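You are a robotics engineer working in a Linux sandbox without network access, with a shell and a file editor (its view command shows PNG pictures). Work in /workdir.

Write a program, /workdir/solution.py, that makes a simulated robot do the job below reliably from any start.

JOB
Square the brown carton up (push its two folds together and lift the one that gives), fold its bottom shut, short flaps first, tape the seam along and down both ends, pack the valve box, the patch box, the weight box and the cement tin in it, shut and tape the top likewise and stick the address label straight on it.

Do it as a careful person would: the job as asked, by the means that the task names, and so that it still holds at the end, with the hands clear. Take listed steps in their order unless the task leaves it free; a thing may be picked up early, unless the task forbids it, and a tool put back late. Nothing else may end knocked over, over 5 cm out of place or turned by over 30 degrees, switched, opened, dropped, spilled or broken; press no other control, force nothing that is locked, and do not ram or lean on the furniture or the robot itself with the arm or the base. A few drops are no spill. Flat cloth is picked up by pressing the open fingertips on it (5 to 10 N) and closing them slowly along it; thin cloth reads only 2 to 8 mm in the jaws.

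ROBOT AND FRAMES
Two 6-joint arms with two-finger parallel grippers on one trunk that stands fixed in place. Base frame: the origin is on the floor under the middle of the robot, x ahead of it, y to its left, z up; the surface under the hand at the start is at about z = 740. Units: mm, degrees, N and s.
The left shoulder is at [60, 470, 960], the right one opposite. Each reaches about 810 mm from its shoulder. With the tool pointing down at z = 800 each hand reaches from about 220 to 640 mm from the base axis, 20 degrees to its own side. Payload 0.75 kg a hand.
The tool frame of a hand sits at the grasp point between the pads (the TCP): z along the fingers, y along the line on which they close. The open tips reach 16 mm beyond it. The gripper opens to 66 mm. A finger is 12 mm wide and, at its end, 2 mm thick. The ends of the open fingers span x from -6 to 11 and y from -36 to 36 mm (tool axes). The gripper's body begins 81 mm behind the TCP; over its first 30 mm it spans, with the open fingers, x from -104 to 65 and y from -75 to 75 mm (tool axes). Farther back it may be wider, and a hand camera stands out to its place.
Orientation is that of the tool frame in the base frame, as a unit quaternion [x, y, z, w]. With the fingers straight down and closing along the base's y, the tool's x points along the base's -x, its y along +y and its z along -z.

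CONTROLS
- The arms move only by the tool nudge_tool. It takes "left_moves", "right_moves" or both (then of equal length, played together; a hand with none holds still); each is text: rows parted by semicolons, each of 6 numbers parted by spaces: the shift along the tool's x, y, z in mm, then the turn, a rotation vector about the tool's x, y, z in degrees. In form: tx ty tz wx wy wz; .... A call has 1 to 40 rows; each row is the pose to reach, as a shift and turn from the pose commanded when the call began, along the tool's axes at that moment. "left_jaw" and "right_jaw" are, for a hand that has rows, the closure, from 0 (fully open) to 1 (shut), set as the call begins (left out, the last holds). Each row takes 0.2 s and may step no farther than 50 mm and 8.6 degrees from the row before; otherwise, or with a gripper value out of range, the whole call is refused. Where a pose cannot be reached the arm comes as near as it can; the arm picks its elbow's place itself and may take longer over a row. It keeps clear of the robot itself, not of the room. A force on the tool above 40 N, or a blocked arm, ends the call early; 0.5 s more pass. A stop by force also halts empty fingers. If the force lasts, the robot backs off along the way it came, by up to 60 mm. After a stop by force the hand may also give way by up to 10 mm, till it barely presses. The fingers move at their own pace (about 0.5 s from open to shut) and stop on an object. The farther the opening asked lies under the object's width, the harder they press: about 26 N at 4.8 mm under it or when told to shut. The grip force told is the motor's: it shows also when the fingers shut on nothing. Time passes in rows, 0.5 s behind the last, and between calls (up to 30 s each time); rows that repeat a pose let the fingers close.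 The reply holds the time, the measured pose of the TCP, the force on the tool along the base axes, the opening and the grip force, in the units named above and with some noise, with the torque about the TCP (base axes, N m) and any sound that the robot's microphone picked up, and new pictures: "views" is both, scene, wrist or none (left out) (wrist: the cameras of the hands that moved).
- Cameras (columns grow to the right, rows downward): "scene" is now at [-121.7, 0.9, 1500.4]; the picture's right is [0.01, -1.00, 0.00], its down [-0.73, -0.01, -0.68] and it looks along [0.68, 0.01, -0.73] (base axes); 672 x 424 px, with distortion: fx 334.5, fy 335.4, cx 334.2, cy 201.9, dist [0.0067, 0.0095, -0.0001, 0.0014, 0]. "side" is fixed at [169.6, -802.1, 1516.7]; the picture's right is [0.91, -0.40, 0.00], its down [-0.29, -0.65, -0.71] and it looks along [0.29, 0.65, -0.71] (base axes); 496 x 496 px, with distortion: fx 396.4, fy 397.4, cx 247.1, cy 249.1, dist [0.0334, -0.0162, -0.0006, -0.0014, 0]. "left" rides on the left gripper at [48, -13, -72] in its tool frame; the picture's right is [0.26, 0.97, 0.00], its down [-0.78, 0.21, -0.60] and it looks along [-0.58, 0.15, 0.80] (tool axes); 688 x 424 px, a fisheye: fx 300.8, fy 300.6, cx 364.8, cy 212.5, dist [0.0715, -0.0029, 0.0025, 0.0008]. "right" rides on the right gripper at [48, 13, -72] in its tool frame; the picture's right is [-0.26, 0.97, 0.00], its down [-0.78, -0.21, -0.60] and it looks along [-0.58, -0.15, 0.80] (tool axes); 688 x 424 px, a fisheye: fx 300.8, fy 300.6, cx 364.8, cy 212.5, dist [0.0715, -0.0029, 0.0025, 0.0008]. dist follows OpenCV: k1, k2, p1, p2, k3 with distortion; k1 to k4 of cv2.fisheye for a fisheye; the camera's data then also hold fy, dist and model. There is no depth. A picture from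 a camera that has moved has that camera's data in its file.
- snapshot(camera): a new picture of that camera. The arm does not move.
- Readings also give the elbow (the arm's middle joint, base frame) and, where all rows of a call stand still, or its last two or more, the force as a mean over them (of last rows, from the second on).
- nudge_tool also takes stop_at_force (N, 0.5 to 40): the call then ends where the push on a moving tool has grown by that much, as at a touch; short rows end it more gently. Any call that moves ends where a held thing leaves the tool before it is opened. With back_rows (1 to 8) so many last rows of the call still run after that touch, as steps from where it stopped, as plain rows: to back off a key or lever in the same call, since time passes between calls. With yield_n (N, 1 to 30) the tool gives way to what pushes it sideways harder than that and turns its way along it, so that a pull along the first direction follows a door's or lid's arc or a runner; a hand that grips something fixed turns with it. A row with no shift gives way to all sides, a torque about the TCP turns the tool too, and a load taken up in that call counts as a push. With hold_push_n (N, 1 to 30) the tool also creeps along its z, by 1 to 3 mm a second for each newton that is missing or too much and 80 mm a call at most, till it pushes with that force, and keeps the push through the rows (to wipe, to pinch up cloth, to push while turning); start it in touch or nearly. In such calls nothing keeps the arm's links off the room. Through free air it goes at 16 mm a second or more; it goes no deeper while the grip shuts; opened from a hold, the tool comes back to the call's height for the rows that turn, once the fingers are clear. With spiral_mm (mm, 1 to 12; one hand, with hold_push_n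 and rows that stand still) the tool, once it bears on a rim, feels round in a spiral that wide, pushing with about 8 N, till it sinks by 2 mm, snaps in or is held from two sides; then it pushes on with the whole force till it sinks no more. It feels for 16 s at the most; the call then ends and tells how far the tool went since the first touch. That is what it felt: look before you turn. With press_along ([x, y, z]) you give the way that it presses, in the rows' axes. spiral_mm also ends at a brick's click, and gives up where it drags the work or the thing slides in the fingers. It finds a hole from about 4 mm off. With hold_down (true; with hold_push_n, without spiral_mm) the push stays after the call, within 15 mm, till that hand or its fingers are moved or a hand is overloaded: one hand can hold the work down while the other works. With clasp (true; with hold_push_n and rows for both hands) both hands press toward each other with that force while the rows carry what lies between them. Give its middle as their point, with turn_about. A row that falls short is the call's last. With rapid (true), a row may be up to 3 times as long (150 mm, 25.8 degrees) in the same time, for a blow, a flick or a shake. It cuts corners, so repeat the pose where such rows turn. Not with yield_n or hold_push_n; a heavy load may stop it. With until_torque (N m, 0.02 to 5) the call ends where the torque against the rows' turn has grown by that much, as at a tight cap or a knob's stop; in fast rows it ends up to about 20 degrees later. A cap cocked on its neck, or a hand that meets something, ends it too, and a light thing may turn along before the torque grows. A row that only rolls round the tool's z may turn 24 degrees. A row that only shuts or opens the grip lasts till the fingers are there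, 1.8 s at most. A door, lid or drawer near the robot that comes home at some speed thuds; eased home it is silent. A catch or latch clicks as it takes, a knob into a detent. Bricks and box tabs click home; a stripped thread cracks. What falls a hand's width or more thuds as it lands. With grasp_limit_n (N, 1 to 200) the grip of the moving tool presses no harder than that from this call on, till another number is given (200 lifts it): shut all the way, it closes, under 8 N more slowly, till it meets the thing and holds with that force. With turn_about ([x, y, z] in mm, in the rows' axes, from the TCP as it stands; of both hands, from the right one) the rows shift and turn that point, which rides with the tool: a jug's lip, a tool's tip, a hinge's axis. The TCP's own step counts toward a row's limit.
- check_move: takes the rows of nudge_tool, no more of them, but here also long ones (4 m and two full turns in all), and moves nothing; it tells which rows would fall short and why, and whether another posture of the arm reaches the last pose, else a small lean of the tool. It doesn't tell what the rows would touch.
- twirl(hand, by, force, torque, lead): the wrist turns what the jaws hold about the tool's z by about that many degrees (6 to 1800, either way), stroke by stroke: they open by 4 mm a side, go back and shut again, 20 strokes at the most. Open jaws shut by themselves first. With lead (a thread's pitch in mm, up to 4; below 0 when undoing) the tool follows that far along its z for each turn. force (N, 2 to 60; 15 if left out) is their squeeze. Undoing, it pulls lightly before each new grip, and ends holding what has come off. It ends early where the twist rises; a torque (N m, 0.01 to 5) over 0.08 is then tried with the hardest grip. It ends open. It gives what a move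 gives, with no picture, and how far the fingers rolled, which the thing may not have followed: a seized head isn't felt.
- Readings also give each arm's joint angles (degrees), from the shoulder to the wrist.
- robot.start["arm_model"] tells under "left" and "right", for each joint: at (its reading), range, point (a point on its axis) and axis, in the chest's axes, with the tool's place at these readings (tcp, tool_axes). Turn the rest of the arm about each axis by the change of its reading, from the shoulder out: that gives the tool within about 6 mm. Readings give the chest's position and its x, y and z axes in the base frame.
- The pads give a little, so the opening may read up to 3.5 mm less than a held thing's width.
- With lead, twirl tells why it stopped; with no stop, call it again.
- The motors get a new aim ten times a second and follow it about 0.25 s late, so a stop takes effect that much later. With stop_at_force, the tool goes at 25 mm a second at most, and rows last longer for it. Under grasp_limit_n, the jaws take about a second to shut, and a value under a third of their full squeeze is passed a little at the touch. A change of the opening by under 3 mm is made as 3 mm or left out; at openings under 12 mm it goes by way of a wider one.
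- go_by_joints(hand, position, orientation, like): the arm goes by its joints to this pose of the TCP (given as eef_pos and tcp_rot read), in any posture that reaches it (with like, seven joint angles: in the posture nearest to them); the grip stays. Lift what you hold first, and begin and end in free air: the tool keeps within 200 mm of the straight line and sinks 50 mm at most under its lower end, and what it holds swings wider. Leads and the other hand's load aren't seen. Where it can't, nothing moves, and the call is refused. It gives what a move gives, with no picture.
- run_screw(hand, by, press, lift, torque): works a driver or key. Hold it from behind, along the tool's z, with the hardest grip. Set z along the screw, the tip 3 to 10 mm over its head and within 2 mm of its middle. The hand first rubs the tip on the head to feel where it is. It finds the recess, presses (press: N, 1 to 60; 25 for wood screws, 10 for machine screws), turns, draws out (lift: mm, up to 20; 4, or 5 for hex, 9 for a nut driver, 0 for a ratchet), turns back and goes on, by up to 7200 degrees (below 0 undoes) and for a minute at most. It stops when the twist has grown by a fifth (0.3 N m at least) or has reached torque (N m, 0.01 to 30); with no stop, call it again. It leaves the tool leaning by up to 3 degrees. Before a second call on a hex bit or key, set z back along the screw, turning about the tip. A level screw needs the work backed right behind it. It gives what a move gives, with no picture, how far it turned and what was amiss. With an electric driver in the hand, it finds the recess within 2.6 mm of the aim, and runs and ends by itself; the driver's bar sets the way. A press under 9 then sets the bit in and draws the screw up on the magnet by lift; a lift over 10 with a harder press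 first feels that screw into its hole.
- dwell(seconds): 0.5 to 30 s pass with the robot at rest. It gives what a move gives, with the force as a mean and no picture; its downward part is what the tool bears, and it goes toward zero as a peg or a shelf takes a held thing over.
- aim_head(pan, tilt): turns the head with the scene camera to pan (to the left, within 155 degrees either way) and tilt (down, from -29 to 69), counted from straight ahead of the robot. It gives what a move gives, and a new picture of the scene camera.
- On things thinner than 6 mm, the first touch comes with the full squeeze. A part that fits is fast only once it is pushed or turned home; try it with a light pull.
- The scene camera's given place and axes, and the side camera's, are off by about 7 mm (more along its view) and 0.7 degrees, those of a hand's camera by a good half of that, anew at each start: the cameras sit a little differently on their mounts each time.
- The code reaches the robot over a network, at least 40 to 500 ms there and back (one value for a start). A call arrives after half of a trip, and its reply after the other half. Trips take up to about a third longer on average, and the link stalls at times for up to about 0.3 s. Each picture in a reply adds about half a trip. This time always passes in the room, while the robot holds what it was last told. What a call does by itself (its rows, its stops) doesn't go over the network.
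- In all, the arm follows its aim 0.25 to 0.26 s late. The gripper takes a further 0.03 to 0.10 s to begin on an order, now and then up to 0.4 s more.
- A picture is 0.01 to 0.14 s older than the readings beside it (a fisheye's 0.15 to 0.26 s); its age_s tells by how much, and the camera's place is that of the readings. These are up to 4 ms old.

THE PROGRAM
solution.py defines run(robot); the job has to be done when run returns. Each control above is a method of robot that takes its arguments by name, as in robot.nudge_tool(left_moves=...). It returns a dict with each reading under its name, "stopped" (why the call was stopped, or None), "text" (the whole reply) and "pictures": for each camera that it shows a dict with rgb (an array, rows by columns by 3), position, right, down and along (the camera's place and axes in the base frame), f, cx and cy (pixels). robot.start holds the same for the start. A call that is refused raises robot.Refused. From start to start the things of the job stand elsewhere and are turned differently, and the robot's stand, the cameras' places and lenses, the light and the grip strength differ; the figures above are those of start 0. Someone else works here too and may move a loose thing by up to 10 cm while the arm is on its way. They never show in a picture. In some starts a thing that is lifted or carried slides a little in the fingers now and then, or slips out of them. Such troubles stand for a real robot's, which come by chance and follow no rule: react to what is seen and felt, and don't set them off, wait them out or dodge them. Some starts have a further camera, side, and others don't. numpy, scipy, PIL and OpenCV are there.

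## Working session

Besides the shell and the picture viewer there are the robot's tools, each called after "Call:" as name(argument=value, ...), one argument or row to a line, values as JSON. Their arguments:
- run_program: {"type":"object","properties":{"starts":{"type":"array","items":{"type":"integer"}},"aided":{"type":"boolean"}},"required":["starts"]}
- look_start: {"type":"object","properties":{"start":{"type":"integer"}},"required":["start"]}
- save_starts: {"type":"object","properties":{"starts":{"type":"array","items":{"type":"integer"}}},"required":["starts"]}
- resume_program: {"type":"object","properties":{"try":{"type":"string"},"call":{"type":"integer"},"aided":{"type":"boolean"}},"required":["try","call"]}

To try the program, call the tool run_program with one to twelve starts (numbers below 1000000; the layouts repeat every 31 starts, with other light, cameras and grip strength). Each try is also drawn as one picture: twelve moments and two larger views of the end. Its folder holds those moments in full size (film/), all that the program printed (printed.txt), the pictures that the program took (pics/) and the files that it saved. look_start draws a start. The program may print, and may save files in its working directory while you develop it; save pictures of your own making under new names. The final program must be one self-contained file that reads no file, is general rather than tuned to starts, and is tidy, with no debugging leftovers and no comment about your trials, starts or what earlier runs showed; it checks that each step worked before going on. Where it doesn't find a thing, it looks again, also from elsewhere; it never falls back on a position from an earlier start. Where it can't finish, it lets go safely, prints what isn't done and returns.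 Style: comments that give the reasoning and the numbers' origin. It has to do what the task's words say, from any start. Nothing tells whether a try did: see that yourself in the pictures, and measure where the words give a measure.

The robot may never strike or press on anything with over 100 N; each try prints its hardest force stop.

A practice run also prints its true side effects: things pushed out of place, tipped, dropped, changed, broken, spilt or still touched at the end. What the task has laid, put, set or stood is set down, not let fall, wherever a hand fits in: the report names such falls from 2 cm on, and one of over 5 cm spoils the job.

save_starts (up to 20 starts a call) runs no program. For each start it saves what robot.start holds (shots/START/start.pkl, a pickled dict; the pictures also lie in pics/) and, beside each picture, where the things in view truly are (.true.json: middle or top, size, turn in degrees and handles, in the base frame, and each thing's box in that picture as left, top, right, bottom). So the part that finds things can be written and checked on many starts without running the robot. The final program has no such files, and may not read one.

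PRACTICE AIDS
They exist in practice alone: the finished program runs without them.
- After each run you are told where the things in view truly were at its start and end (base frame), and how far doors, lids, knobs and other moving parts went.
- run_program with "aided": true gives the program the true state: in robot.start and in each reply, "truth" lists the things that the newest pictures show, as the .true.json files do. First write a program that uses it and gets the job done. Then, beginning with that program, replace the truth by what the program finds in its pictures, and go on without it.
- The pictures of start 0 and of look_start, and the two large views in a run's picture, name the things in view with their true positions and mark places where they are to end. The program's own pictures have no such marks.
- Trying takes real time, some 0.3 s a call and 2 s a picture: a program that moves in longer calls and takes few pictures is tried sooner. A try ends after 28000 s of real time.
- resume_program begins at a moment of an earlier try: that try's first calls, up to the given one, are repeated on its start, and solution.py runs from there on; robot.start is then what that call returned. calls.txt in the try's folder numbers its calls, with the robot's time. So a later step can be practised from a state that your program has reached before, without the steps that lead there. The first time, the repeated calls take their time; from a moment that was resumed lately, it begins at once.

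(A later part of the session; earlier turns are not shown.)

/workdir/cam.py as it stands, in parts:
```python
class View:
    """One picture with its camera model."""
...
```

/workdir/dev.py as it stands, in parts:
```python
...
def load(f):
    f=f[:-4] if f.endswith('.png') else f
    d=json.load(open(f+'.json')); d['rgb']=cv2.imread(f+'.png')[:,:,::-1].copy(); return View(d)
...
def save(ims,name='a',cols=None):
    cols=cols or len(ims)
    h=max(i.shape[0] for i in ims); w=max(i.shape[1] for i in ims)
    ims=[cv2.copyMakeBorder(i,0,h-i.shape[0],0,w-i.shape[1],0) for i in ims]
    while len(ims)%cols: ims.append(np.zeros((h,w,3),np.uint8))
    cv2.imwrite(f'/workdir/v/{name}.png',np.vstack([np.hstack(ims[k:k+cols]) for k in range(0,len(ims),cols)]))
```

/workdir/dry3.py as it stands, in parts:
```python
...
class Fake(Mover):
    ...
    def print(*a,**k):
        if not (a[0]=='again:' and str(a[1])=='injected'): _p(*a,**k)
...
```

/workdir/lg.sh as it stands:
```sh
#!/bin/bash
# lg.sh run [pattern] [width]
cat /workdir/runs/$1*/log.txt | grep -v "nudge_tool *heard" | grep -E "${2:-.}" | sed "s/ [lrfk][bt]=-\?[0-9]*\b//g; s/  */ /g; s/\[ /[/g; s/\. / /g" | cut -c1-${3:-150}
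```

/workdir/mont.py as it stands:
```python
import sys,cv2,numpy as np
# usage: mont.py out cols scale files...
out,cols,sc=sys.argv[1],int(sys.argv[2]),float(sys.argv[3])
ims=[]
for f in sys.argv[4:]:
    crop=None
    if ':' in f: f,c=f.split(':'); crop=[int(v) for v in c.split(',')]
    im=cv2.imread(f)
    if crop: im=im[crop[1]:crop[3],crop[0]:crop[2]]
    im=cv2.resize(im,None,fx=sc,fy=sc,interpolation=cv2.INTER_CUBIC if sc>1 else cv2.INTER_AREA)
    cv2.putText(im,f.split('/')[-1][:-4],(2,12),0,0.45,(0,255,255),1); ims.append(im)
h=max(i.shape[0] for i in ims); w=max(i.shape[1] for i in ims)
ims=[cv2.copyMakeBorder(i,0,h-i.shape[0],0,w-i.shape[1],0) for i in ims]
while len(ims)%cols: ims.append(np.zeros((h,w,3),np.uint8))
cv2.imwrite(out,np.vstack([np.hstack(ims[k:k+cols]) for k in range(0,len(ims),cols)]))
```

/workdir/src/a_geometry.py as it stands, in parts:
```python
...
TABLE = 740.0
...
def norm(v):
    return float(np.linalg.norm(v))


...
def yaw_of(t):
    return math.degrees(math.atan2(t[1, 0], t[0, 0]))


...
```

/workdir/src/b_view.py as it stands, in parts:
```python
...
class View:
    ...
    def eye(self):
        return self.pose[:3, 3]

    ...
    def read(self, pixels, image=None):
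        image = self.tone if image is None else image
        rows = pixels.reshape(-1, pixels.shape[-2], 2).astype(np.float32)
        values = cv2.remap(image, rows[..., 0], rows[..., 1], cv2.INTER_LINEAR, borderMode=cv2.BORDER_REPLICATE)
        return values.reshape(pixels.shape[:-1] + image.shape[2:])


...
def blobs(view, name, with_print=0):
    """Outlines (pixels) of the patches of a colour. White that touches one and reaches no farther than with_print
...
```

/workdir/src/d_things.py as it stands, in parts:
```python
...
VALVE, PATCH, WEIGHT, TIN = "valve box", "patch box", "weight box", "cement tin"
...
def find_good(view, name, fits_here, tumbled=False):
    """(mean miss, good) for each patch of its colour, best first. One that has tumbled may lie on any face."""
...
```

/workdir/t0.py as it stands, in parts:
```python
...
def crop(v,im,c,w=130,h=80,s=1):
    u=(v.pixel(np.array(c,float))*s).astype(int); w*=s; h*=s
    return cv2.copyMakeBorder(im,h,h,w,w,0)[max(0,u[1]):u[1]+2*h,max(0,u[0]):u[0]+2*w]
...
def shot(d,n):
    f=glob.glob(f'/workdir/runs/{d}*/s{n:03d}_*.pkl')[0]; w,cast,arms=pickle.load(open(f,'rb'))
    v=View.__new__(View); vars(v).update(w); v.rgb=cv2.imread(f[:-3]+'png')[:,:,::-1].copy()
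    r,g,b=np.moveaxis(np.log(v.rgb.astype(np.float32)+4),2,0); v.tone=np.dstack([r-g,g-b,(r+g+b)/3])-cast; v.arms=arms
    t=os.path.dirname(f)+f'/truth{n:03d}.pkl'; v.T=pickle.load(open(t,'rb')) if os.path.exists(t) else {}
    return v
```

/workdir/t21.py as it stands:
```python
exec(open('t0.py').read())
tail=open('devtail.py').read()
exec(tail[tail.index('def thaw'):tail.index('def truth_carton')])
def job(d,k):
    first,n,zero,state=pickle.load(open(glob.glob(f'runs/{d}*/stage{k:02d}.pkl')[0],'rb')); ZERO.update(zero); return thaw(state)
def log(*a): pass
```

Call:
run_program(
  starts=[3,6,10,12,14,15],
  aided=true,
)

```text
start 3: the program ran to its end; ended at 1512 s after 673 calls; force stops 0; side effects: none; picture: runs/113_start3/film.png
truly, at the start (base frame, mm): brown carton middle [413.0, -130.0, 742.0], turned -80.0 degrees; valve box middle [333.0, 50.0, 761.0], turned -160.0 degrees; brown carton inside top [369.0, -138.0, 828.0], turned -80.0 degrees; patch box middle [353.0, 274.0, 756.0], turned -58.0 degrees; weight box middle [472.0, 72.0, 757.0], turned -147.0 degrees; cement tin middle [344.0, 153.0, 766.0], turned 13.0 degrees; address label middle [579.0, 173.0, 815.0], turned -105.0 degrees; brown carton left bottom flap middle [318.0, -112.0, 749.0], turned to 0.0 degrees (shut 90.0, open 0.0); brown carton front bottom flap middle [321.0, -147.0, 742.0], turned to 0.0 degrees (shut 90.0, open 0.0); brown carton back bottom flap middle [352.0, -314.0, 752.0], turned to 0.0 degrees (shut 90.0, open 0.0); brown carton left wall middle [407.0, -95.0, 749.0], turned to 2.0 degrees (shut 90.0, open 0.0); brown carton back wall middle [444.0, -297.0, 752.0], turned to 178.0 degrees (shut 90.0, open 0.0); brown carton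 left top flap middle [495.0, -79.0, 749.0], turned to 0.0 degrees (shut 90.0, open 0.0); brown carton front top flap middle [505.0, -113.0, 742.0], turned to 0.0 degrees (shut 90.0, open 0.0); brown carton back top flap middle [536.0, -280.0, 752.0], turned to 0.0 degrees (shut 90.0, open 0.0)
truly, at the end (base frame, mm): brown carton middle [466.0, -131.0, 792.0], turned -51.0 degrees; valve box middle [476.0, -204.0, 768.0], turned 118.0 degrees; brown carton inside top [399.0, -186.0, 748.0], turned -51.0 degrees; patch box middle [419.0, -136.0, 762.0], turned -60.0 degrees; weight box middle [346.0, -176.0, 764.0], turned -52.0 degrees; cement tin middle [409.0, -249.0, 773.0], turned 93.0 degrees; address label middle [439.0, -163.0, 845.0], turned -141.0 degrees; brown carton right top flap middle [448.0, -247.0, 839.0], turned to 90.0 degrees (shut 90.0, open 0.0); brown carton back top flap middle [365.0, -214.0, 843.0], turned to 90.1 degrees (shut 90.0, open 0.0); brown carton front top flap middle [433.0, -158.0, 843.0], turned to 90.3 degrees (shut 90.0, open 0.0); brown carton right wall middle [476.0, -281.0, 792.0], turned to 89.6 degrees (shut 90.0, open 0.0); brown carton left top flap middle [350.0, -125.0, 839.0], turned to 90.0 degrees (shut 90.0, open 0.0)
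truly, parts that move: brown carton left bottom flap turns from 90 (shut) to 0 (open) degrees: 0 at the start, 0 to 117 on the way, 89.7 at the end; brown carton front bottom flap turns from 90 (shut) to 0 (open) degrees: 0 at the start, -1.3 to 90.3 on the way, 90 at the end; brown carton back bottom flap turns from 90 (shut) to 0 (open) degrees: 0 at the start, -2.1 to 90.3 on the way, 90 at the end; brown carton left wall turns from 90 (shut) to 0 (open) degrees: 2 at the start, 2 to 135 on the way, 89.6 at the end; brown carton back wall turns from 90 (shut) to 0 (open) degrees: 178 at the start, 45 to 178 on the way, 90.4 at the end; brown carton left top flap turns from 90 (shut) to 0 (open) degrees: 0 at the start, 0 to 112.5 on the way, 90 at the end; brown carton front top flap turns from 90 (shut) to 0 (open) degrees: 0 at the start, -1.3 to 90.3 on the way, 90.3 at the end; brown carton back top flap turns from 90 (shut) to 0 (open) degrees: 0 at the start, 0 to 90.3 on the way, 90.1 at the end
again: the cement tin isn't in the jaws [('make_room', 1836), ('take', 1801)]
again: the left hand has lost what it held [('pack', 2461), ('take', 1804), ('move', 757)]
reached step 21

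start 6: the program ran to its end; ended at 1565 s after 777 calls; force stops 2, the hardest at 44 N; side effects: none; picture: runs/113_start6/film.png
truly, at the start (base frame, mm): brown carton middle [427.0, -146.0, 742.0], turned -83.0 degrees; valve box middle [343.0, 106.0, 761.0], turned -166.0 degrees; brown carton inside top [383.0, -151.0, 828.0], turned -83.0 degrees; patch box middle [340.0, 272.0, 756.0], turned -163.0 degrees; weight box middle [475.0, 225.0, 757.0], turned -70.0 degrees; cement tin middle [481.0, 62.0, 766.0], turned -106.0 degrees; address label middle [588.0, 80.0, 815.0], turned -115.0 degrees; brown carton left wall middle [423.0, -111.0, 749.0], turned to 2.0 degrees (shut 90.0, open 0.0); brown carton left bottom flap middle [334.0, -122.0, 749.0], turned to 0.0 degrees (shut 90.0, open 0.0); brown carton front bottom flap middle [334.0, -157.0, 742.0], turned to 0.0 degrees (shut 90.0, open 0.0); brown carton left top flap middle [512.0, -101.0, 749.0], turned to 0.0 degrees (shut 90.0, open 0.0); brown carton front top flap middle [520.0, -136.0, 742.0], turned to 0.0 degrees (shut 90.0, open 0.0); brown carton back wall middle [446.0, -315.0, 752.0], turned to 178.0 degrees (shut 90.0, open 0.0); brown carton back bottom flap middle [353.0, -326.0, 752.0], turned to 0.0 degrees (shut 90.0, open 0.0); brown carton back top flap middle [539.0, -304.0, 752.0], turned to 0.0 degrees (shut 90.0, open 0.0); label feeder middle [611.0, 68.0, 777.0], turned -115.0 degrees
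truly, at the end (base frame, mm): brown carton middle [472.0, -127.0, 792.0], turned -52.0 degrees; valve box middle [466.0, -195.0, 768.0], turned 127.0 degrees; brown carton inside top [404.0, -180.0, 748.0], turned -52.0 degrees; patch box middle [424.0, -122.0, 763.0], turned 128.0 degrees; weight box middle [356.0, -167.0, 764.0], turned 128.0 degrees; cement tin middle [407.0, -246.0, 772.0], turned -52.0 degrees; address label middle [444.0, -154.0, 845.0], turned -142.0 degrees; brown carton right top flap middle [452.0, -244.0, 839.0], turned to 90.0 degrees (shut 90.0, open 0.0); brown carton back top flap middle [372.0, -210.0, 843.0], turned to 90.1 degrees (shut 90.0, open 0.0); brown carton front top flap middle [438.0, -153.0, 843.0], turned to 90.3 degrees (shut 90.0, open 0.0); brown carton right wall middle [480.0, -278.0, 792.0], turned to 88.4 degrees (shut 90.0, open 0.0)
truly, parts that move: brown carton left wall turns from 90 (shut) to 0 (open) degrees: 2 at the start, 2 to 134.1 on the way, 88.4 at the end; brown carton left bottom flap turns from 90 (shut) to 0 (open) degrees: 0 at the start, 0 to 113.3 on the way, 89.7 at the end; brown carton front bottom flap turns from 90 (shut) to 0 (open) degrees: 0 at the start, -1.5 to 90.3 on the way, 90 at the end; brown carton left top flap turns from 90 (shut) to 0 (open) degrees: 0 at the start, -0.1 to 121.1 on the way, 90 at the end; brown carton front top flap turns from 90 (shut) to 0 (open) degrees: 0 at the start, -1.6 to 90.3 on the way, 90.3 at the end; brown carton back wall turns from 90 (shut) to 0 (open) degrees: 178 at the start, 45.9 to 178 on the way, 91.6 at the end; brown carton back bottom flap turns from 90 (shut) to 0 (open) degrees: 0 at the start, -1.5 to 90.3 on the way,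 90 at the end; brown carton back top flap turns from 90 (shut) to 0 (open) degrees: 0 at the start, 0 to 90.3 on the way, 90.1 at the end
again: the patch box isn't in the jaws [('pack', 2461), ('take', 1801)]
again: a move was stopped in row 4 (left hand): the force on the tool passed its limit at 44 N (the readings are from after the stop); the commanded pose is now the measured one [('pack', 2461), ('take', 1793), ('move', 757)]
again: the tape gun isn't seen in the hand [('lay_tape', 2316), ('take_gun', 2200), ('see_held_gun', 2168)]
again: the right hand has lost what it held [('lay_tape', 2316), ('take_gun', 2198), ('move', 757)]
again: a move was stopped in row 1 (right hand): the force on the tool passed its limit at 40 N (the readings are from after the stop); the commanded pose is now the measured one [('finish_taping', 2356), ('put_gun_back', 2213), ('grip', 786)]
reached step 21

start 10: the program ran to its end; ended at 650 s after 357 calls; force stops 0; side effects: none; picture: runs/113_start10/film.png
truly, at the start (base frame, mm): brown carton middle [490.0, -65.0, 742.0], turned -90.0 degrees; valve box middle [385.0, 150.0, 761.0], turned -4.0 degrees; brown carton inside top [445.0, -65.0, 828.0], turned -90.0 degrees; patch box middle [337.0, 284.0, 756.0], turned 94.0 degrees; weight box middle [511.0, 264.0, 757.0], turned -48.0 degrees; cement tin middle [504.0, 172.0, 766.0], turned -24.0 degrees; address label middle [605.0, 180.0, 815.0], turned -90.0 degrees; brown carton front bottom flap middle [396.0, -65.0, 742.0], turned to 0.0 degrees (shut 90.0, open 0.0); brown carton left bottom flap middle [400.0, -30.0, 749.0], turned to 0.0 degrees (shut 90.0, open 0.0); brown carton back bottom flap middle [396.0, -235.0, 752.0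], turned to 0.0 degrees (shut 90.0, open 0.0); brown carton right bottom flap middle [400.0, -270.0, 745.0], turned to -0.0 degrees (shut 90.0, open 0.0); brown carton left wall middle [490.0, -30.0, 749.0], turned to 2.0 degrees (shut 90.0, open 0.0); brown carton back wall middle [490.0, -235.0, 752.0], turned to 178.0 degrees (shut 90.0, open 0.0); brown carton right wall middle [490.0, -270.0, 745.0], turned to 2.0 degrees (shut 90.0, open 0.0); brown carton front top flap middle [584.0, -65.0, 742.0], turned to 0.0 degrees (shut 90.0, open 0.0); brown carton left top flap middle [580.0, -30.0, 749.0], turned to 0.0 degrees (shut 90.0, open 0.0)
truly, at the end (base frame, mm): brown carton middle [353.0, -251.0, 876.0], turned -45.0 degrees; valve box middle [426.0, 206.0, 761.0], turned 45.0 degrees; brown carton inside top [414.0, -190.0, 921.0], turned -45.0 degrees; patch box middle [337.0, 284.0, 756.0], turned 94.0 degrees; weight box middle [511.0, 264.0, 757.0], turned -48.0 degrees; cement tin middle [504.0, 172.0, 766.0], turned -24.0 degrees; address label middle [605.0, 180.0, 815.0], turned -90.0 degrees; brown carton right bottom flap middle [468.0, -244.0, 923.0], turned to 90.0 degrees (shut 90.0, open 0.0); brown carton front bottom flap middle [383.0, -221.0, 927.0], turned to 90.2 degrees (shut 90.0, open 0.0); brown carton back bottom flap middle [442.0, -157.0, 927.0], turned to 90.3 degrees (shut 90.0, open 0.0); brown carton right wall middle [499.0, -274.0, 876.0], turned to 90.8 degrees (shut 90.0, open 0.0); brown carton left bottom flap middle [357.0, -133.0, 923.0], turned to 90.0 degrees (shut 90.0, open 0.0); brown carton back wall middle [473.0, -126.0, 876.0], turned to 89.2 degrees (shut 90.0, open 0.0); brown carton left wall middle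 [326.0, -103.0, 876.0], turned to 90.8 degrees (shut 90.0, open 0.0)
truly, parts that move: brown carton front bottom flap turns from 90 (shut) to 0 (open) degrees: 0 at the start, -1 to 90.3 on the way, 90.2 at the end; brown carton left bottom flap turns from 90 (shut) to 0 (open) degrees: 0 at the start, -0.1 to 107.6 on the way, 90 at the end; brown carton back bottom flap turns from 90 (shut) to 0 (open) degrees: 0 at the start, -1.5 to 90.3 on the way, 90.3 at the end; brown carton right bottom flap turns from 90 (shut) to 0 (open) degrees: -0 at the start, -0.1 to 118.5 on the way, 90 at the end; brown carton left wall turns from 90 (shut) to 0 (open) degrees: 2 at the start, 2 to 130.6 on the way, 90.8 at the end; brown carton back wall turns from 90 (shut) to 0 (open) degrees: 178 at the start, 49.4 to 178 on the way, 89.2 at the end; brown carton right wall turns from 90 (shut) to 0 (open) degrees: 2 at the start, 2 to 130.6 on the way, 90.8 at the end; brown carton front top flap turns from 90 (shut) to 0 (open) degrees: 0 at the start, -2.1 to 2.4 on the way, 0.6 at the end
again: the right arm can't reach [ 528. -302.  976.] [('turn_over', 2441), ('slide_to', 2421), ('clasp', 2375)]
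again: the right arm can't reach [ 528. -302.  976.] [('turn_over', 2441), ('slide_to', 2421), ('clasp', 2375)]
again: the right arm can't reach [ 527. -302.  976.] [('turn_over', 2441), ('slide_to', 2421), ('clasp', 2375)]
FAILED 9 turn the carton over Trouble("the right arm can't reach [ 527. -302.  976.]")

start 12: the program ran to its end; ended at 1386 s after 707 calls; force stops 0; side effects: none; picture: runs/113_start12/film.png
truly, at the start (base frame, mm): brown carton middle [440.0, -115.0, 742.0], turned -90.0 degrees; valve box middle [302.0, 89.0, 761.0], turned -119.0 degrees; brown carton inside top [395.0, -115.0, 828.0], turned -90.0 degrees; patch box middle [333.0, 238.0, 756.0], turned -150.0 degrees; weight box middle [464.0, 136.0, 757.0], turned 27.0 degrees; cement tin middle [464.0, 49.0, 766.0], turned -126.0 degrees; address label middle [555.0, 130.0, 815.0], turned -90.0 degrees; brown carton front bottom flap middle [346.0, -115.0, 742.0], turned to 0.0 degrees (shut 90.0, open 0.0); brown carton left bottom flap middle [350.0, -80.0, 749.0], turned to 0.0 degrees (shut 90.0, open 0.0); brown carton back bottom flap middle [346.0, -285.0, 752.0], turned to 0.0 degrees (shut 90.0, open 0.0); brown carton left wall middle [440.0, -80.0, 749.0], turned to 2.0 degrees (shut 90.0, open 0.0); brown carton right bottom flap middle [350.0, -320.0, 745.0], turned to -0.0 degrees (shut 90.0, open 0.0); brown carton back wall middle [440.0, -285.0, 752.0], turned to 178.0 degrees (shut 90.0, open 0.0); brown carton right wall middle [440.0, -320.0, 745.0], turned to 2.0 degrees (shut 90.0, open 0.0); brown carton left top flap middle [530.0, -80.0, 749.0], turned to 0.0 degrees (shut 90.0, open 0.0); brown carton front top flap middle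 [534.0, -115.0, 742.0], turned to 0.0 degrees (shut 90.0, open 0.0)
truly, at the end (base frame, mm): brown carton middle [468.0, -126.0, 792.0], turned -52.0 degrees; valve box middle [467.0, -199.0, 768.0], turned -55.0 degrees; brown carton inside top [399.0, -179.0, 748.0], turned -52.0 degrees; patch box middle [413.0, -126.0, 763.0], turned 129.0 degrees; weight box middle [345.0, -161.0, 764.0], turned -58.0 degrees; cement tin middle [407.0, -245.0, 773.0], turned -72.0 degrees; address label middle [436.0, -157.0, 845.0], turned -143.0 degrees; brown carton right top flap middle [448.0, -244.0, 839.0], turned to 90.0 degrees (shut 90.0, open 0.0); brown carton back top flap middle [367.0, -209.0, 843.0], turned to 90.1 degrees (shut 90.0, open 0.0); brown carton front top flap middle [434.0, -152.0, 843.0], turned to 90.3 degrees (shut 90.0, open 0.0); brown carton right wall middle [475.0, -277.0, 792.0], turned to 88.5 degrees (shut 90.0, open 0.0)
truly, parts that move: brown carton front bottom flap turns from 90 (shut) to 0 (open) degrees: 0 at the start, 0 to 90.3 on the way, 90 at the end; brown carton left bottom flap turns from 90 (shut) to 0 (open) degrees: 0 at the start, 0 to 112.2 on the way, 89.7 at the end; brown carton back bottom flap turns from 90 (shut) to 0 (open) degrees: 0 at the start, -2.2 to 90.3 on the way, 90 at the end; brown carton left wall turns from 90 (shut) to 0 (open) degrees: 2 at the start, 2 to 135 on the way, 88.5 at the end; brown carton right bottom flap turns from 90 (shut) to 0 (open) degrees: -0 at the start, -0 to 119.7 on the way, 89.7 at the end; brown carton back wall turns from 90 (shut) to 0 (open) degrees: 178 at the start, 45 to 178 on the way, 91.5 at the end; brown carton right wall turns from 90 (shut) to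 0 (open) degrees: 2 at the start, 2 to 135 on the way, 88.5 at the end; brown carton left top flap turns from 90 (shut) to 0 (open) degrees: 0 at the start, 0 to 115.7 on the way, 90 at the end
again: the weight box isn't in the jaws [('pack', 2461), ('take', 1801)]
again: the label isn't in the fingers [('stick_label', 2553), ('see_held_label', 2542)]
reached step 21

start 14: the program ran to its end; ended at 1418 s after 670 calls; force stops 0; side effects: none; picture: runs/113_start14/film.png
truly, at the start (base frame, mm): brown carton middle [471.0, -230.0, 742.0], turned -119.0 degrees; valve box middle [325.0, -37.0, 761.0], turned 101.0 degrees; brown carton inside top [431.0, -209.0, 828.0], turned -119.0 degrees; patch box middle [315.0, 192.0, 756.0], turned -40.0 degrees; weight box middle [439.0, 145.0, 757.0], turned 173.0 degrees; cement tin middle [499.0, 67.0, 766.0], turned -121.0 degrees; address label middle [602.0, 46.0, 815.0], turned -83.0 degrees; brown carton left bottom flap middle [408.0, -156.0, 749.0], turned to 0.0 degrees (shut 90.0, open 0.0); brown carton front bottom flap middle [388.0, -185.0, 742.0], turned to 0.0 degrees (shut 90.0, open 0.0); brown carton left wall middle [487.0, -199.0, 749.0], turned to 2.0 degrees (shut 90.0, open 0.0); brown carton back bottom flap middle [307.0, -334.0, 752.0], turned to 0.0 degrees (shut 90.0, open 0.0); brown carton back wall middle [390.0, -379.0, 752.0], turned to 178.0 degrees (shut 90.0, open 0.0); brown carton left top flap middle [566.0, -242.0, 749.0], turned to 0.0 degrees (shut 90.0, open 0.0); brown carton front top flap middle [553.0, -275.0, 742.0], turned to 0.0 degrees (shut 90.0, open 0.0); brown carton back top flap middle [472.0, -424.0, 752.0], turned to 0.0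 degrees (shut 90.0, open 0.0)
truly, at the end (base frame, mm): brown carton middle [489.0, -111.0, 792.0], turned -52.0 degrees; valve box middle [485.0, -184.0, 768.0], turned 124.0 degrees; brown carton inside top [420.0, -164.0, 748.0], turned -52.0 degrees; patch box middle [435.0, -105.0, 763.0], turned -50.0 degrees; weight box middle [369.0, -154.0, 764.0], turned -52.0 degrees; cement tin middle [426.0, -234.0, 773.0], turned -110.0 degrees; address label middle [453.0, -142.0, 845.0], turned -142.0 degrees; brown carton right top flap middle [469.0, -228.0, 839.0], turned to 90.0 degrees (shut 90.0, open 0.0); brown carton back top flap middle [388.0, -193.0, 843.0], turned to 90.1 degrees (shut 90.0, open 0.0); brown carton front top flap middle [455.0, -137.0, 843.0], turned to 90.3 degrees (shut 90.0, open 0.0); brown carton right wall middle [496.0, -261.0, 792.0], turned to 88.9 degrees (shut 90.0, open 0.0)
truly, parts that move: brown carton left bottom flap turns from 90 (shut) to 0 (open) degrees: 0 at the start, 0 to 114.9 on the way, 89.7 at the end; brown carton front bottom flap turns from 90 (shut) to 0 (open) degrees: 0 at the start, 0 to 90.3 on the way, 90 at the end; brown carton left wall turns from 90 (shut) to 0 (open) degrees: 2 at the start, 2 to 133.1 on the way, 88.9 at the end; brown carton back bottom flap turns from 90 (shut) to 0 (open) degrees: 0 at the start, -0.7 to 90.3 on the way, 90 at the end; brown carton back wall turns from 90 (shut) to 0 (open) degrees: 178 at the start, 46.9 to 178 on the way, 91.1 at the end; brown carton left top flap turns from 90 (shut) to 0 (open) degrees: 0 at the start, 0 to 118.9 on the way, 90 at the end; brown carton front top flap turns from 90 (shut) to 0 (open) degrees: 0 at the start, -1.3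 to 90.3 on the way, 90.3 at the end; brown carton back top flap turns from 90 (shut) to 0 (open) degrees: 0 at the start, -1.3 to 90.3 on the way, 90.1 at the end
again: the left hand has lost what it held [('make_room', 1836), ('take', 1804), ('move', 757)]
reached step 21

start 15: the program ran to its end; ended at 1396 s after 700 calls; force stops 0; side effects: none; picture: runs/113_start15/film.png
truly, at the start (base frame, mm): brown carton middle [440.0, -165.0, 742.0], turned -90.0 degrees; valve box middle [332.0, 98.0, 761.0], turned 149.0 degrees; brown carton inside top [395.0, -165.0, 828.0], turned -90.0 degrees; patch box middle [349.0, 224.0, 756.0], turned -69.0 degrees; weight box middle [436.0, 134.0, 757.0], turned 83.0 degrees; cement tin middle [445.0, 50.0, 766.0], turned -90.0 degrees; address label middle [555.0, 80.0, 815.0], turned -90.0 degrees; brown carton left bottom flap middle [350.0, -130.0, 749.0], turned to 0.0 degrees (shut 90.0, open 0.0); brown carton front bottom flap middle [346.0, -165.0, 742.0], turned to 0.0 degrees (shut 90.0, open 0.0); brown carton left wall middle [440.0, -130.0, 749.0], turned to 2.0 degrees (shut 90.0, open 0.0); brown carton back bottom flap middle [346.0, -335.0, 752.0], turned to 0.0 degrees (shut 90.0, open 0.0); spare tape roll middle [470.0, 300.0, 764.0], turned -90.0 degrees; brown carton left top flap middle [530.0, -130.0, 749.0], turned to 0.0 degrees (shut 90.0, open 0.0); brown carton front top flap middle [534.0, -165.0, 742.0], turned to 0.0 degrees (shut 90.0, open 0.0); label feeder middle [581.0, 80.0, 777.0], turned -90.0 degrees; brown carton back wall middle [440.0, -335.0, 752.0], turned to 178.0 degrees (shut 90.0, open 0.0)
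truly, at the end (base frame, mm): brown carton middle [475.0, -119.0, 792.0], turned -51.0 degrees; valve box middle [487.0, -190.0, 768.0], turned 115.0 degrees; brown carton inside top [408.0, -174.0, 748.0], turned -51.0 degrees; patch box middle [430.0, -120.0, 763.0], turned 125.0 degrees; weight box middle [351.0, -166.0, 764.0], turned 132.0 degrees; cement tin middle [420.0, -240.0, 773.0], turned -46.0 degrees; address label middle [447.0, -149.0, 845.0], turned -140.0 degrees; brown carton right top flap middle [457.0, -236.0, 839.0], turned to 90.0 degrees (shut 90.0, open 0.0); brown carton back top flap middle [375.0, -203.0, 843.0], turned to 90.1 degrees (shut 90.0, open 0.0); brown carton front top flap middle [442.0, -146.0, 843.0], turned to 90.3 degrees (shut 90.0, open 0.0); brown carton right wall middle [485.0, -270.0, 792.0], turned to 89.0 degrees (shut 90.0, open 0.0)
truly, parts that move: brown carton left bottom flap turns from 90 (shut) to 0 (open) degrees: 0 at the start, 0 to 116.6 on the way, 89.7 at the end; brown carton front bottom flap turns from 90 (shut) to 0 (open) degrees: 0 at the start, -1.5 to 90.3 on the way, 90 at the end; brown carton left wall turns from 90 (shut) to 0 (open) degrees: 2 at the start, 2 to 135 on the way, 89 at the end; brown carton back bottom flap turns from 90 (shut) to 0 (open) degrees: 0 at the start, -1.5 to 90.3 on the way, 90 at the end; brown carton left top flap turns from 90 (shut) to 0 (open) degrees: 0 at the start, 0 to 117.4 on the way, 90 at the end; brown carton front top flap turns from 90 (shut) to 0 (open) degrees: 0 at the start, -1.5 to 90.3 on the way, 90.3 at the end; brown carton back wall turns from 90 (shut) to 0 (open) degrees: 178 at the start, 45 to 178 on the way, 91 at the end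; brown carton right bottom flap turns from 90 (shut) to 0 (open) degrees: -0 at the start, -0.1 to 119.7 on the way, 89.7 at the end
again: the cement tin isn't in the jaws [('make_room', 1836), ('take', 1801)]
again: the right hand has lost what it held [('lay_tape', 2316), ('take_gun', 2198), ('move', 757)]
again: the left hand has lost what it held [('pack', 2461), ('take', 1804), ('move', 757)]
again: the right hand has lost what it held [('lay_tape', 2316), ('take_gun', 2198), ('move', 757)]
reached step 21
```

```bash
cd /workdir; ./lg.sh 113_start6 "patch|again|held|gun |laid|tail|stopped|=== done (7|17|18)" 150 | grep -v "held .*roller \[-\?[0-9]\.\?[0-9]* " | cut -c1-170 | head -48
```

```text
#45 patch box (80, 52, 32) [337.4 280 ] 18 ('err', array([-2.6, 8 ]), 1, 0)
#54 gun [599.2 -584.7 769 ] -3 1.0
#193 held K [380.2 -177 876.3] yaw 40.8 l_z -0.00 h_z -1.00 th 88
#203 gun [600.8 -587.5 769 ] -2 1.0
#212 held [49.3 0.3 -193.6 -9.6 -0.3] 0.84 w 21.8 roller [-123.3 -418 -111.2]
#263 === done 7 tape the bottom cpu 7 t 514.5
#268 laid r at [409.7 -548.1 766.1] err [2.3 -0.4 6.1] [-0.6 -1.3 -0 ] F [-3.5 1 24 ] w 21.8
#272 gun [598.3 -558.8 769 ] 4 1.0
#279 === done 8 put the gun back and check the bottom's tape cpu 2 t None
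#356 patch box (80, 52, 32) [338.1 278.8] 18 ('err', array([-1.9, 6.8]), 1, 0)
#361 PRINT again: the patch box isn't in the jaws [('pack', 2461), ('take', 1801)]
#367 patch box (80, 52, 32) [308.4 375 ] 14 ('err', array([3.4, 14 ]), 0, 0)
#373 patch box (80, 52, 32) [301.2 366.7] 15 ('err', array([-3.8, 5.7]), 1, 0)
#388 patch box in carton (52, 32, 80) [28.4 40.1 -103 ] 9.2
#388 === done 11 pack the patch box cpu 2 t None
#460 nudge_tool stopped in row 4 (left hand): the force on the tool passed its limit at 44 N (the readings [1.7, 0.1, 3.1] [-1.6, 0.1, -1.1]
#460 PRINT again: a move was stopped in row 4 (left hand): the force on the tool passed its limit at 44 N (the readings are from after the stop); the 
#594 held K [404.5 -183.5 792.2] yaw 37.5 l_z -0.00 h_z 1.00 th 88
#604 gun [600.3 -560.4 769 ] 6 1.0
#613 held [35.3 -0 -198.7 -10.5 11.2] 0.39 w 21.8 roller [-126.4 -438.4 16.5]
#613 held [43.2 -0 -208.6 -3 8.1] 0.40 w 21.8 roller [-123.6 -427.7 -19.1]
#613 held [43.2 -0 -208.6 -3 8.1] 0.40 w 21.8 roller [-123.6 -427.7 -19.1]
#613 PRINT again: the tape gun isn't seen in the hand [('lay_tape', 2316), ('take_gun', 2200), ('see_held_gun', 2168)]
#616 held [48 -0.1 -201.8 -19.2 10.2] 0.43 w 21.8 roller [-129.7 -427 107 ]
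#616 held [48 -0.1 -201.8 -19.2 10.2] 0.43 w 21.8 roller [-129.7 -427 107 ]
#616 held [48 -0.1 -201.8 -19.2 10.2] 0.43 w 21.8 roller [-129.7 -427 107 ]
#619 laid r at [416.7 -548.7 778.9] err [12.7 -2.4 18.9] [-0.9 -3.4 -0 ] F [-2.5 1.8 37.1] w 21.8
#623 gun [606.3 -559.1 769 ] 5 1.0
#632 gun [609 -559.4 769 ] 7 1.0
#638 nudge_tool stopped in row 8 (right hand): the held thing left the tool; the commanded pose is now the [-1.5, 2.4, 1.9] [3.7, -1.4, 2.6]
#638 PRINT again: the right hand has lost what it held [('lay_tape', 2316), ('take_gun', 2198), ('move', 757)]
#643 gun [586.6 -574.7 769 ] 2 1.0
#652 gun [589.7 -575.7 769 ] 4 1.0
#661 held [48.2 0.3 -194.3 -10.9 -0.1] 0.85 w 21.8 roller [-142.7 -402.8 -20 ]
#719 === done 17 tape the top cpu 15 t 1427.3
#724 laid r at [394.6 -556.3 765.4] err [1.8 -1 5.4] [0 -1 0.1] F [-4.3 1.5 29 ] w 21.8
#725 nudge_tool stopped in row 1 (right hand): the force on the tool passed its limit at 40 N (the reading [2.8, -0.6, 2.2] [-1.5, 0.8, -1.8]
#725 PRINT again: a move was stopped in row 1 (right hand): the force on the tool passed its limit at 40 N (the readings are from after the stop); the
#732 gun [583.6 -574.9 769 ] 2 1.0
#740 === done 18 put the gun back and check the top's tape cpu 3 t None
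#763 held label [1.3 -1.3 0.3 8.9] 0.71
```

```bash
cd /workdir; ./lg.sh 113_start6 "^#4(4[5-9]|5[0-9]|6[0-9]|7[0-9]) " 130 | head -12; python3 mont.py v/a.png 3 0.6 runs/113_start6/s613_right.png runs/113_start6/s661_right.png $(ls runs/113_start12/s*_right.png | tail -5 | head -4); ./lg.sh 113_start12 "label|again" 120
```

```text
#454 cement tin (50, 50, 52) [491.8 88.6] 73 ('err', array([1.8, 9.6]), -14, 90)
#460 nudge_tool stopped in row 4 (left hand): the force on the tool passed its limit at 44 N (the readings [1.7, 0.1, 3.1] [-1.6, 
#460 PRINT again: a move was stopped in row 4 (left hand): the force on the tool passed its limit at 44 N (the readings are from a
#462 seam hold [179.5 97.1 -63.1]
#468 standing [345.8 -53.5 16 1.7 -0.1 -1 -2.6 3.1] 0.59 no carton in truth
#479 cement tin (50, 50, 52) [493.5 87.4] 55 ('err', array([2.5, 9.4]), -33, 90)
#38 label [558 133.1] 0.6
#417 PRINT again: the weight box isn't in the jaws [('pack', 2461), ('take', 1801)]
#640 label [563.4 133.3] 0.7
#643 label way (20, 15) 17 [559 131.5 0.8] 0.56
#658 held label [-5.6 2.7 -10 6.9] 0.20
#662 held label [-5.7 7.9 10.6 16.4] 0.20
#666 held label [6.5 2.2 -14.6 10.8] 0.24
#669 label [558.1 133.1] 0.4
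#669 PRINT again: the label isn't in the fingers [('stick_label', 2553), ('see_held_label', 2542)]
#678 label [558.1 133.1] 0.5
#681 label way (20, 15) 17 [554.7 131.2 0.9] 0.44
#693 held label [0.3 2.3 -0.7 9.1] 0.77
#703 === done 19 stick the label on cpu 3 t 1378.4
#707 stuck [3 1.6] -0.16848018013246246 {'name': 'address label', 'centre': [436.0, -157.0, 845.0], 'size': [76.0, 114.0
#707 === done 20 check the label cpu 0 t None
```

View /workdir/v/a.png

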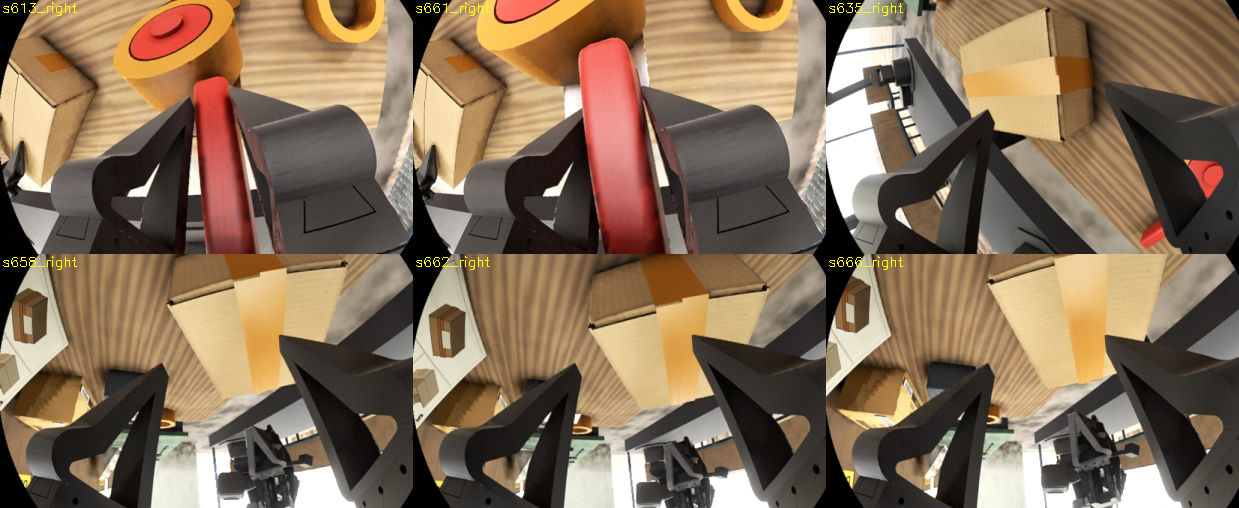

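```bash
cd /workdir; cat > t44.py <<'EOF'
import pickle,glob,sys
# moves of the goods seen in truth files
for d in sys.argv[1:]:
    last={}
    print(d,end=': ')
    for f in sorted(glob.glob(f'/workdir/runs/{d}/truth*.pkl')):
        T=pickle.load(open(f,'rb'))
        for k in ('valve box','patch box','weight box','cement tin'):
            if k in T:
                s=([round(x) for x in T[k]['centre']],round(T[k].get('tilt',0)))
                if k in last and (max(abs(a-b) for a,b in zip(s[0],last[k][0]))>5 or abs(s[1]-last[k][1])>10) and (s[0][1]>0 or s[1]>10) : print(f[-7:-4],k[:5],*s,end='; ')
                last[k]=s
    print()
EOF
python3 t44.py 113_start6 113_start3 113_start15 113_start14 113_start12| cut -c1-600;  ./lg.sh 113_start6 "tin|=== done (9|1[0-3])|at good|put l" 110 | head -24
```

```text
113_start6: 072 valve [345, 370, 761] 0; 087 cemen [492, 66, 765] 90; 120 cemen [499, 74, 764] 90; 123 cemen [490, 79, 765] 90; 367 patch [305, 361, 756] 0; 388 patch [379, -10, 782] 32; 400 patch [366, -13, 782] 32; 519 cemen [317, -123, 772] 90; 536 cemen [395, -254, 772] 90; 577 cemen [406, -250, 772] 90; 
113_start3: 061 cemen [408, 126, 766] 0; 079 cemen [438, 166, 766] 0; 094 weigh [488, 80, 757] 0; 109 valve [308, 360, 761] 0; 
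113_start15: 071 valve [301, 330, 761] 0; 081 cemen [354, 63, 766] 0; 099 cemen [511, 200, 766] 0; 
113_start14: 087 patch [338, 239, 756] 0; 103 valve [563, 174, 761] 0; 
113_start12: 066 patch [340, 255, 756] 0; 081 valve [427, 221, 761] 0; 096 cemen [529, 241, 766] 0; 111 weigh [576, 314, 757] 0; 423 weigh [610, 248, 757] 0; 
#52 cement tin (50, 50, 52) [484.1 68.8] 3 ('err', array([3.1, 6.8]), -71, 0)
#61 at good l at [343.3 112.6 774.1] err [0.5 -0.7 0.4] [-0.1 0 0.1] F [-5.4 8.8 3.9] w 60.9
#67 put l at [340.5 375.6 772.6] err [1.5 0.6 1.9] [0.1 -0.5 0.1] F [-2.6 0.8 21.6] w 47.0
#72 cement tin (50, 50, 52) [483.9 71.3] 3 ('err', array([2.9, 9.3]), -71, 0)
#76 at good l at [484.4 69.6 783.2] err [1.5 -1.6 -0.4] [-0.4 -0.2 -0.2] F [1.8 -1.8 3.5] w 60.9
#82 put l at [501.1 74.3 781.7] err [-2.9 -0.7 1 ] [0.1 -0 -0.4] F [-10.4 10.5 6.7] w 48.5
#84 cement tin (50, 50, 52) [505 75.] 3 ('err', array([24., 13.]), -71, 0)
#313 === done 9 turn the carton over cpu 3 t None
#337 at good l at [339.7 376.8 770.9] err [0.2 0.3 -0.1] [-0 0.3 -0.2] F [-3.3 1.7 -10.7] w 60.9
#346 put l at [398.8 -93.1 793.5] err [0.6 -0.9 7 ] [-0.1 -0.3 -0.1] F [-8.8 17.3 12.1] w 46.8
#350 === done 10 pack the valve box cpu 2 t None
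#360 at good l at [339.9 279.8 766.4] err [1.8 0.9 -0.6] [-0 -0 0.] F [-7.8 6.4 3.6] w 64.9
#377 at good l at [298.9 367.3 765.2] err [-2.3 0.6 -1.8] [0.3 0.3 -0.2] F [-8.8 3.2 3 ] w 64.7
#384 put l at [381.1 -7.3 792.8] err [4.9 -0.4 10.6] [-0.7 -1 -0.3] F [-3.8 6.7 16 ] w 51.0
#388 === done 11 pack the patch box cpu 2 t None
#412 at good l at [471.2 232.6 766.1] err [0.3 -0.5 -0.9] [-0.2 0.1 0.1] F [-12.5 6.9 4.2] w 57.8
#419 put l at [306.7 -23.8 779.5] err [-1.8 3.3 -1.1] [0.4 0.5 0.4] F [-8.2 11.5 6.1] w 44.3
#426 === done 12 pack the weight box cpu 2 t None
#432 cement tin (50, 50, 52) [491.6 87.8] 3 ('err', array([1.6, 8.8]), -84, 90)
#443 cement tin (50, 50, 52) [492.7 87.9] 1 ('err', array([2.7, 8.9]), -86, 90)
#454 cement tin (50, 50, 52) [491.8 88.6] 73 ('err', array([1.8, 9.6]), -14, 90)
#479 cement tin (50, 50, 52) [493.5 87.4] 55 ('err', array([2.5, 9.4]), -33, 90)
#490 cement tin (50, 50, 52) [493.4 87.7] 1 ('err', array([2.4, 9.7]), -87, 90)
#501 cement tin (50, 50, 52) [492.5 87.8] 55 ('err', array([1.5, 9.8]), -33, 90)
```

```bash
cd /workdir; grep -n "^class Good" -B12 -A72 src/d_things.py | cut -d- -f2- | cut -c1-190
```

```text
COLOUR = {VALVE: "green", PATCH: "red", WEIGHT: "blue", TIN: "yellow"}
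# The tape gun lies on its side. Its frame is on the roller, x toward the nose and y toward the roll.
GUN_MIDDLE = TABLE + 29
HANDLE = block((-295, -168), (22, 44), (-17, 17))
HUB = ring(-105, 59, 37, [25], 20)
# The label lies on the feeder, x toward its heading; the peel bar sticks out beside its free end.
FEEDER_TOP = TABLE + 75
LABEL_HALF = vec(57, 38)
LABEL_SHEET = block((-57, 57), (-38, 38), [0])
LABEL_WHITE = np.vstack([LABEL_SHEET, block((-32, -24), (-50, 50), [0])])


79:class Good:
    """One of the goods as it lies: its length, width and height, and its frame on the bench, with x along its length."""

    def __init__(self, name, size, frame=None):
        self.name, self.size, self.frame = name, size, frame
        a, b, h = size
        self.round = name == TIN and size == SIZES[TIN]
        if name == TIN:
            self.corners = ring(0, 0, a / 2, (0, h), 20) if self.round else ring(0, h / 2, h / 2, (-a / 2, a / 2), 20)[:, (2, 0, 1)]
        else:
            self.corners = block((-a / 2, a / 2), (-b / 2, b / 2), (0, h))
        # The jaws open no wider than need be: some goods stand only 3 cm from their neighbours.
        self.opening = b + 13.0

    def moved(self, frame):
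        return Good(self.name, self.size, frame)


def fit_patches(view, outlines, corners, floor, fits_here, yaws):
    """Fits a shape, whose frame is at the height floor, to each patch. Returns (mean miss, frame), best first."""
    found = []
    for outline in outlines:
        middle = view.at_height(outline, floor + corners[:, 2].mean()).mean(0)
        if fits_here(middle) and view.holds(outline, 1).all():
            guesses = [(*(middle - rot(Z, yaw) @ corners.mean(0))[:2], yaw) for yaw in yaws]
            x, miss = fit_outline(view, outline, lambda x: at(level(*x, floor), corners), guesses, vec(99, 99, 60))
            found.append((miss, level(*x, floor)))
    return sorted(found, key=lambda f: f[0])


def find_good(view, name, fits_here, tumbled=False):
    """(mean miss, good) for each patch of its colour, best first. One that has tumbled may lie on any face."""
    a, b, h = SIZES[name]
    sizes = [(a, b, h)] + ([] if not tumbled else [(h, a, b)] if name == TIN else [(a, h, b), (b, h, a)])
    # The tin's white lid reaches 25 mm from its yellow tag.
    outlines = blobs(view, COLOUR[name], 32 * view.f[0] / (view.eye[2] - TABLE - h))
    return sorted(((miss, good.moved(frame)) for good in (Good(name, size) for size in sizes)
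                   for miss, frame in fit_patches(view, outlines, good.corners, TABLE, fits_here, (0,) if good.round else (0, 60, 120))),
                  key=lambda f: f[0])


def find_gun(view):
    """The gun's frame from its red handle and its red hub, or None."""
    outlines = blobs(view, "red")
    handles, hubs = (fit_patches(view, outlines, shape - shape.mean(0) * (1, 1, 0), GUN_MIDDLE, lambda p: p[1] < -150, yaws)
                     for shape, yaws in ((HANDLE, (-50, 0, 50)), (HUB, (0,))))
    apart = (HUB.mean(0) - HANDLE.mean(0)) * (1, 1, 0)
    pairs = [(a + b + abs(norm(hub[:3, 3] - handle[:3, 3]) - norm(apart)), handle[:3, 3], hub[:3, 3])
             for a, handle in handles for b, hub in hubs]
    miss, handle, hub = min(pairs, key=lambda p: p[0], default=(99, None, None))
    if miss > 20:
        return None
    turn = rot(Z, math.degrees(math.atan2(*(hub - handle)[1::-1]) - math.atan2(apart[1], apart[0])))
    return pose((handle + hub) / 2 - turn @ (HUB.mean(0) + HANDLE.mean(0)) * (0.5, 0.5, 0), turn)


def find_fallen_gun(view):
    """The gun's frame, or None. Its handle leaves four ways for it to lie, and the roll's place tells which."""
    wood, found = colour_mask(view, "wood").astype(np.float32), []
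    for miss, handle in fit_patches(view, blobs(view, "red"), HANDLE - HANDLE.mean(0), GUN_MIDDLE, lambda p: p[1] < -50, (0, 60, 120)):
        for turn in (np.eye(3), rot(X, 180), rot(Y, 180), rot(Z, 180)) if miss < 5 else ():
            gun = handle @ pose(r=turn) @ pose(-HANDLE.mean(0))
            pixels = view.pixel(at(gun, ring(-105, 59, 48, (-20, 20), 20)))
            if view.holds(pixels).all():
                found.append((np.mean(np.maximum(view.read(pixels, wood), is_robot(view.read(pixels)) / 2)), gun))
    bare, gun = min(found, key=lambda f: f[0], default=(1, None))
    return gun if bare < 0.25 else None


def looks_shut(view, top):
    """A shut end is evenly lit (its log brightness spreads by 0.02 to 0.06), while an open one is not (0.2 or more)."""
    return view.read(view.pixel(at(top, grid((-65, -45, 45, 65), range(-90, 91, 20), [0]))))[:, 2].std() < 0.14
```

```bash
cd /workdir; cat > t45.py <<'EOF'
exec(open('t21.py').read())
import re
for d in sorted(glob.glob('runs/11[23]_*')+glob.glob('runs/106_*')):
    out=[]
    for l in open(d+'/log.txt'):
        m=re.match(r'#(\d+) cement tin \(',l)
        if m and glob.glob(f'{d}/s{int(m[1]):03d}_*.pkl'):
            v=shot(d[5:]+'/../'+d[5:],int(m[1])) if 0 else None
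            f=glob.glob(f'{d}/s{int(m[1]):03d}_*.pkl')[0]; w,cast,arms=pickle.load(open(f,'rb'))
            v=View.__new__(View); vars(v).update(w); v.rgb=cv2.imread(f[:-3]+'png')[:,:,::-1].copy()
            r,g,b=np.moveaxis(np.log(v.rgb.astype(np.float32)+4),2,0); v.tone=np.dstack([r-g,g-b,(r+g+b)/3])-cast
            t=pickle.load(open(f'{d}/truth{int(m[1]):03d}.pkl','rb')).get(TIN)
            if not t: continue
            F=find_good(v,TIN,lambda p:norm(p[:2]-t['centre'][:2])<60,True)
            up=min([m_ for m_,g in F if g.round],default=99); ly=min([(m_,yaw_of(g.frame)) for m_,g in F if not g.round],default=(99,0))
            out.append('%s%s %.1f/%.1f'%(f.split('_')[-1][0],'L' if t['tilt']>45 else '',up,ly[0]))
    print(d[5:],' | '.join(out))
EOF
python3 t45.py
```

```text
106_start0 s 0.9/1.4 | s 0.9/1.5 | l 1.1/2.5 | l 0.8/2.1
106_start1 s 0.7/1.3 | l 1.3/3.4 | l 0.8/2.1
106_start22 l 1.4/5.0 | l 1.3/2.2 | l 1.3/2.2
106_start24 s 1.1/2.1 | l 1.0/2.2
106_start5 l 1.1/2.9 | l 1.8/3.3 | l 1.0/3.0 | l 1.8/3.4 | l 1.4/2.1
106_start8 s 1.2/1.5
112_start10 s 1.6/1.6
112_start11 s 1.0/1.9 | l 0.6/2.1 | l 0.7/2.3
112_start3 s 1.0/1.5
112_start6 l 2.1/3.3
112_start7 s 1.1/1.7 | l 1.0/2.3
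112_start9 s 1.0/1.2 | l 0.7/2.6 | l 0.4/2.0
113_start10 l 1.0/1.6
113_start12 s 1.3/1.6 | l 0.7/2.0 | l 0.6/2.3
113_start14 s 1.2/1.3 | l 0.5/2.1
113_start15 s 1.2/1.5 | l 1.0/2.6 | s 1.5/1.7 | l 0.6/2.6 | l 1.0/1.8
113_start3 s 1.1/1.4 | l 0.6/2.7 | s 1.0/1.2 | l 0.5/2.7 | l 0.4/2.2
113_start6 l 0.5/2.2 | l 0.9/2.5 | lL 3.2/3.8 | lL 3.2/3.4 | lL 3.2/3.1 | lL 3.0/3.1 | lL 3.4/3.3 | lL 3.2/3.4
```

```bash
cd /workdir; grep -n "^def blobs" -A22 src/b_view.py; cat > t46.py <<'EOF'
exec(open('t21.py').read())
ims=[]
for n in (72,432,454,479):
    v=shot('113_start6',n); t=v.T[TIN]; im=cv2.resize(v.rgb[:,:,::-1],None,fx=2,fy=2)
    for o in blobs(v,'yellow',32 * v.f[0] / (v.eye[2] - TABLE - 52)): cv2.polylines(im,[(o*2).astype(np.int32)],True,(255,0,255),1)
    ims.append(crop(v,im,t['centre'],70,60,2)); print({k:x for k,x in t.items() if k in('yaw','tilt','size')})
save(ims)
EOF
python3 t46.py
```

```text
105:def blobs(view, name, with_print=0):
106-    """Outlines (pixels) of the patches of a colour. White that touches one and reaches no farther than with_print
107-    pixels from it is print, and belongs to it."""
108-    mask = colour_mask(view, name).astype(np.uint8)
109-    mask &= cv2.morphologyEx(mask, cv2.MORPH_OPEN, np.ones((2, 2), np.uint8))
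110-    if with_print:
111-        away = cv2.distanceTransform(1 - mask, cv2.DIST_L2, 3)
112-        whites, count = ndimage.label(colour_mask(view, "white"))
113-        index = np.arange(count + 1)
114-        belongs = (ndimage.minimum(away, whites, index) < 4.5) & (ndimage.maximum(away, whites, index) < with_print) & (index > 0)
115-        mask |= belongs[whites]
116-    count, groups = cv2.connectedComponents(cv2.dilate(mask, disc(5 if view.fisheye else 3)))
117-    groups *= mask
118-    found = [np.argwhere(groups == k)[:, ::-1] for k in np.flatnonzero(np.bincount(groups.ravel(), minlength=count) > 25) if k]
119-    return [cv2.convexHull(p.astype(np.int32))[:, 0].astype(float) for p in found]
120-
121-
122-def fit_outline(view, outline, shape, guesses, spread):
123-    """Fits a convex shape to a patch: in each of 24 directions both must reach equally far.
124-
125-    shape(x) gives the shape's corners. Returns x and the mean miss in mm."""
126-    rays = view.ray(outline)
127-    frame = axes(rays.mean(0), view.pose[:3, 1])
{'size': [50.0, 50.0, 52.0], 'yaw': -106.0, 'tilt': 0}
{'size': [50.0, 50.0, 52.0], 'yaw': -93.0, 'tilt': 90}
{'size': [50.0, 50.0, 52.0], 'yaw': -93.0, 'tilt': 90}
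{'size': [50.0, 50.0, 52.0], 'yaw': -92.0, 'tilt': 90}
```

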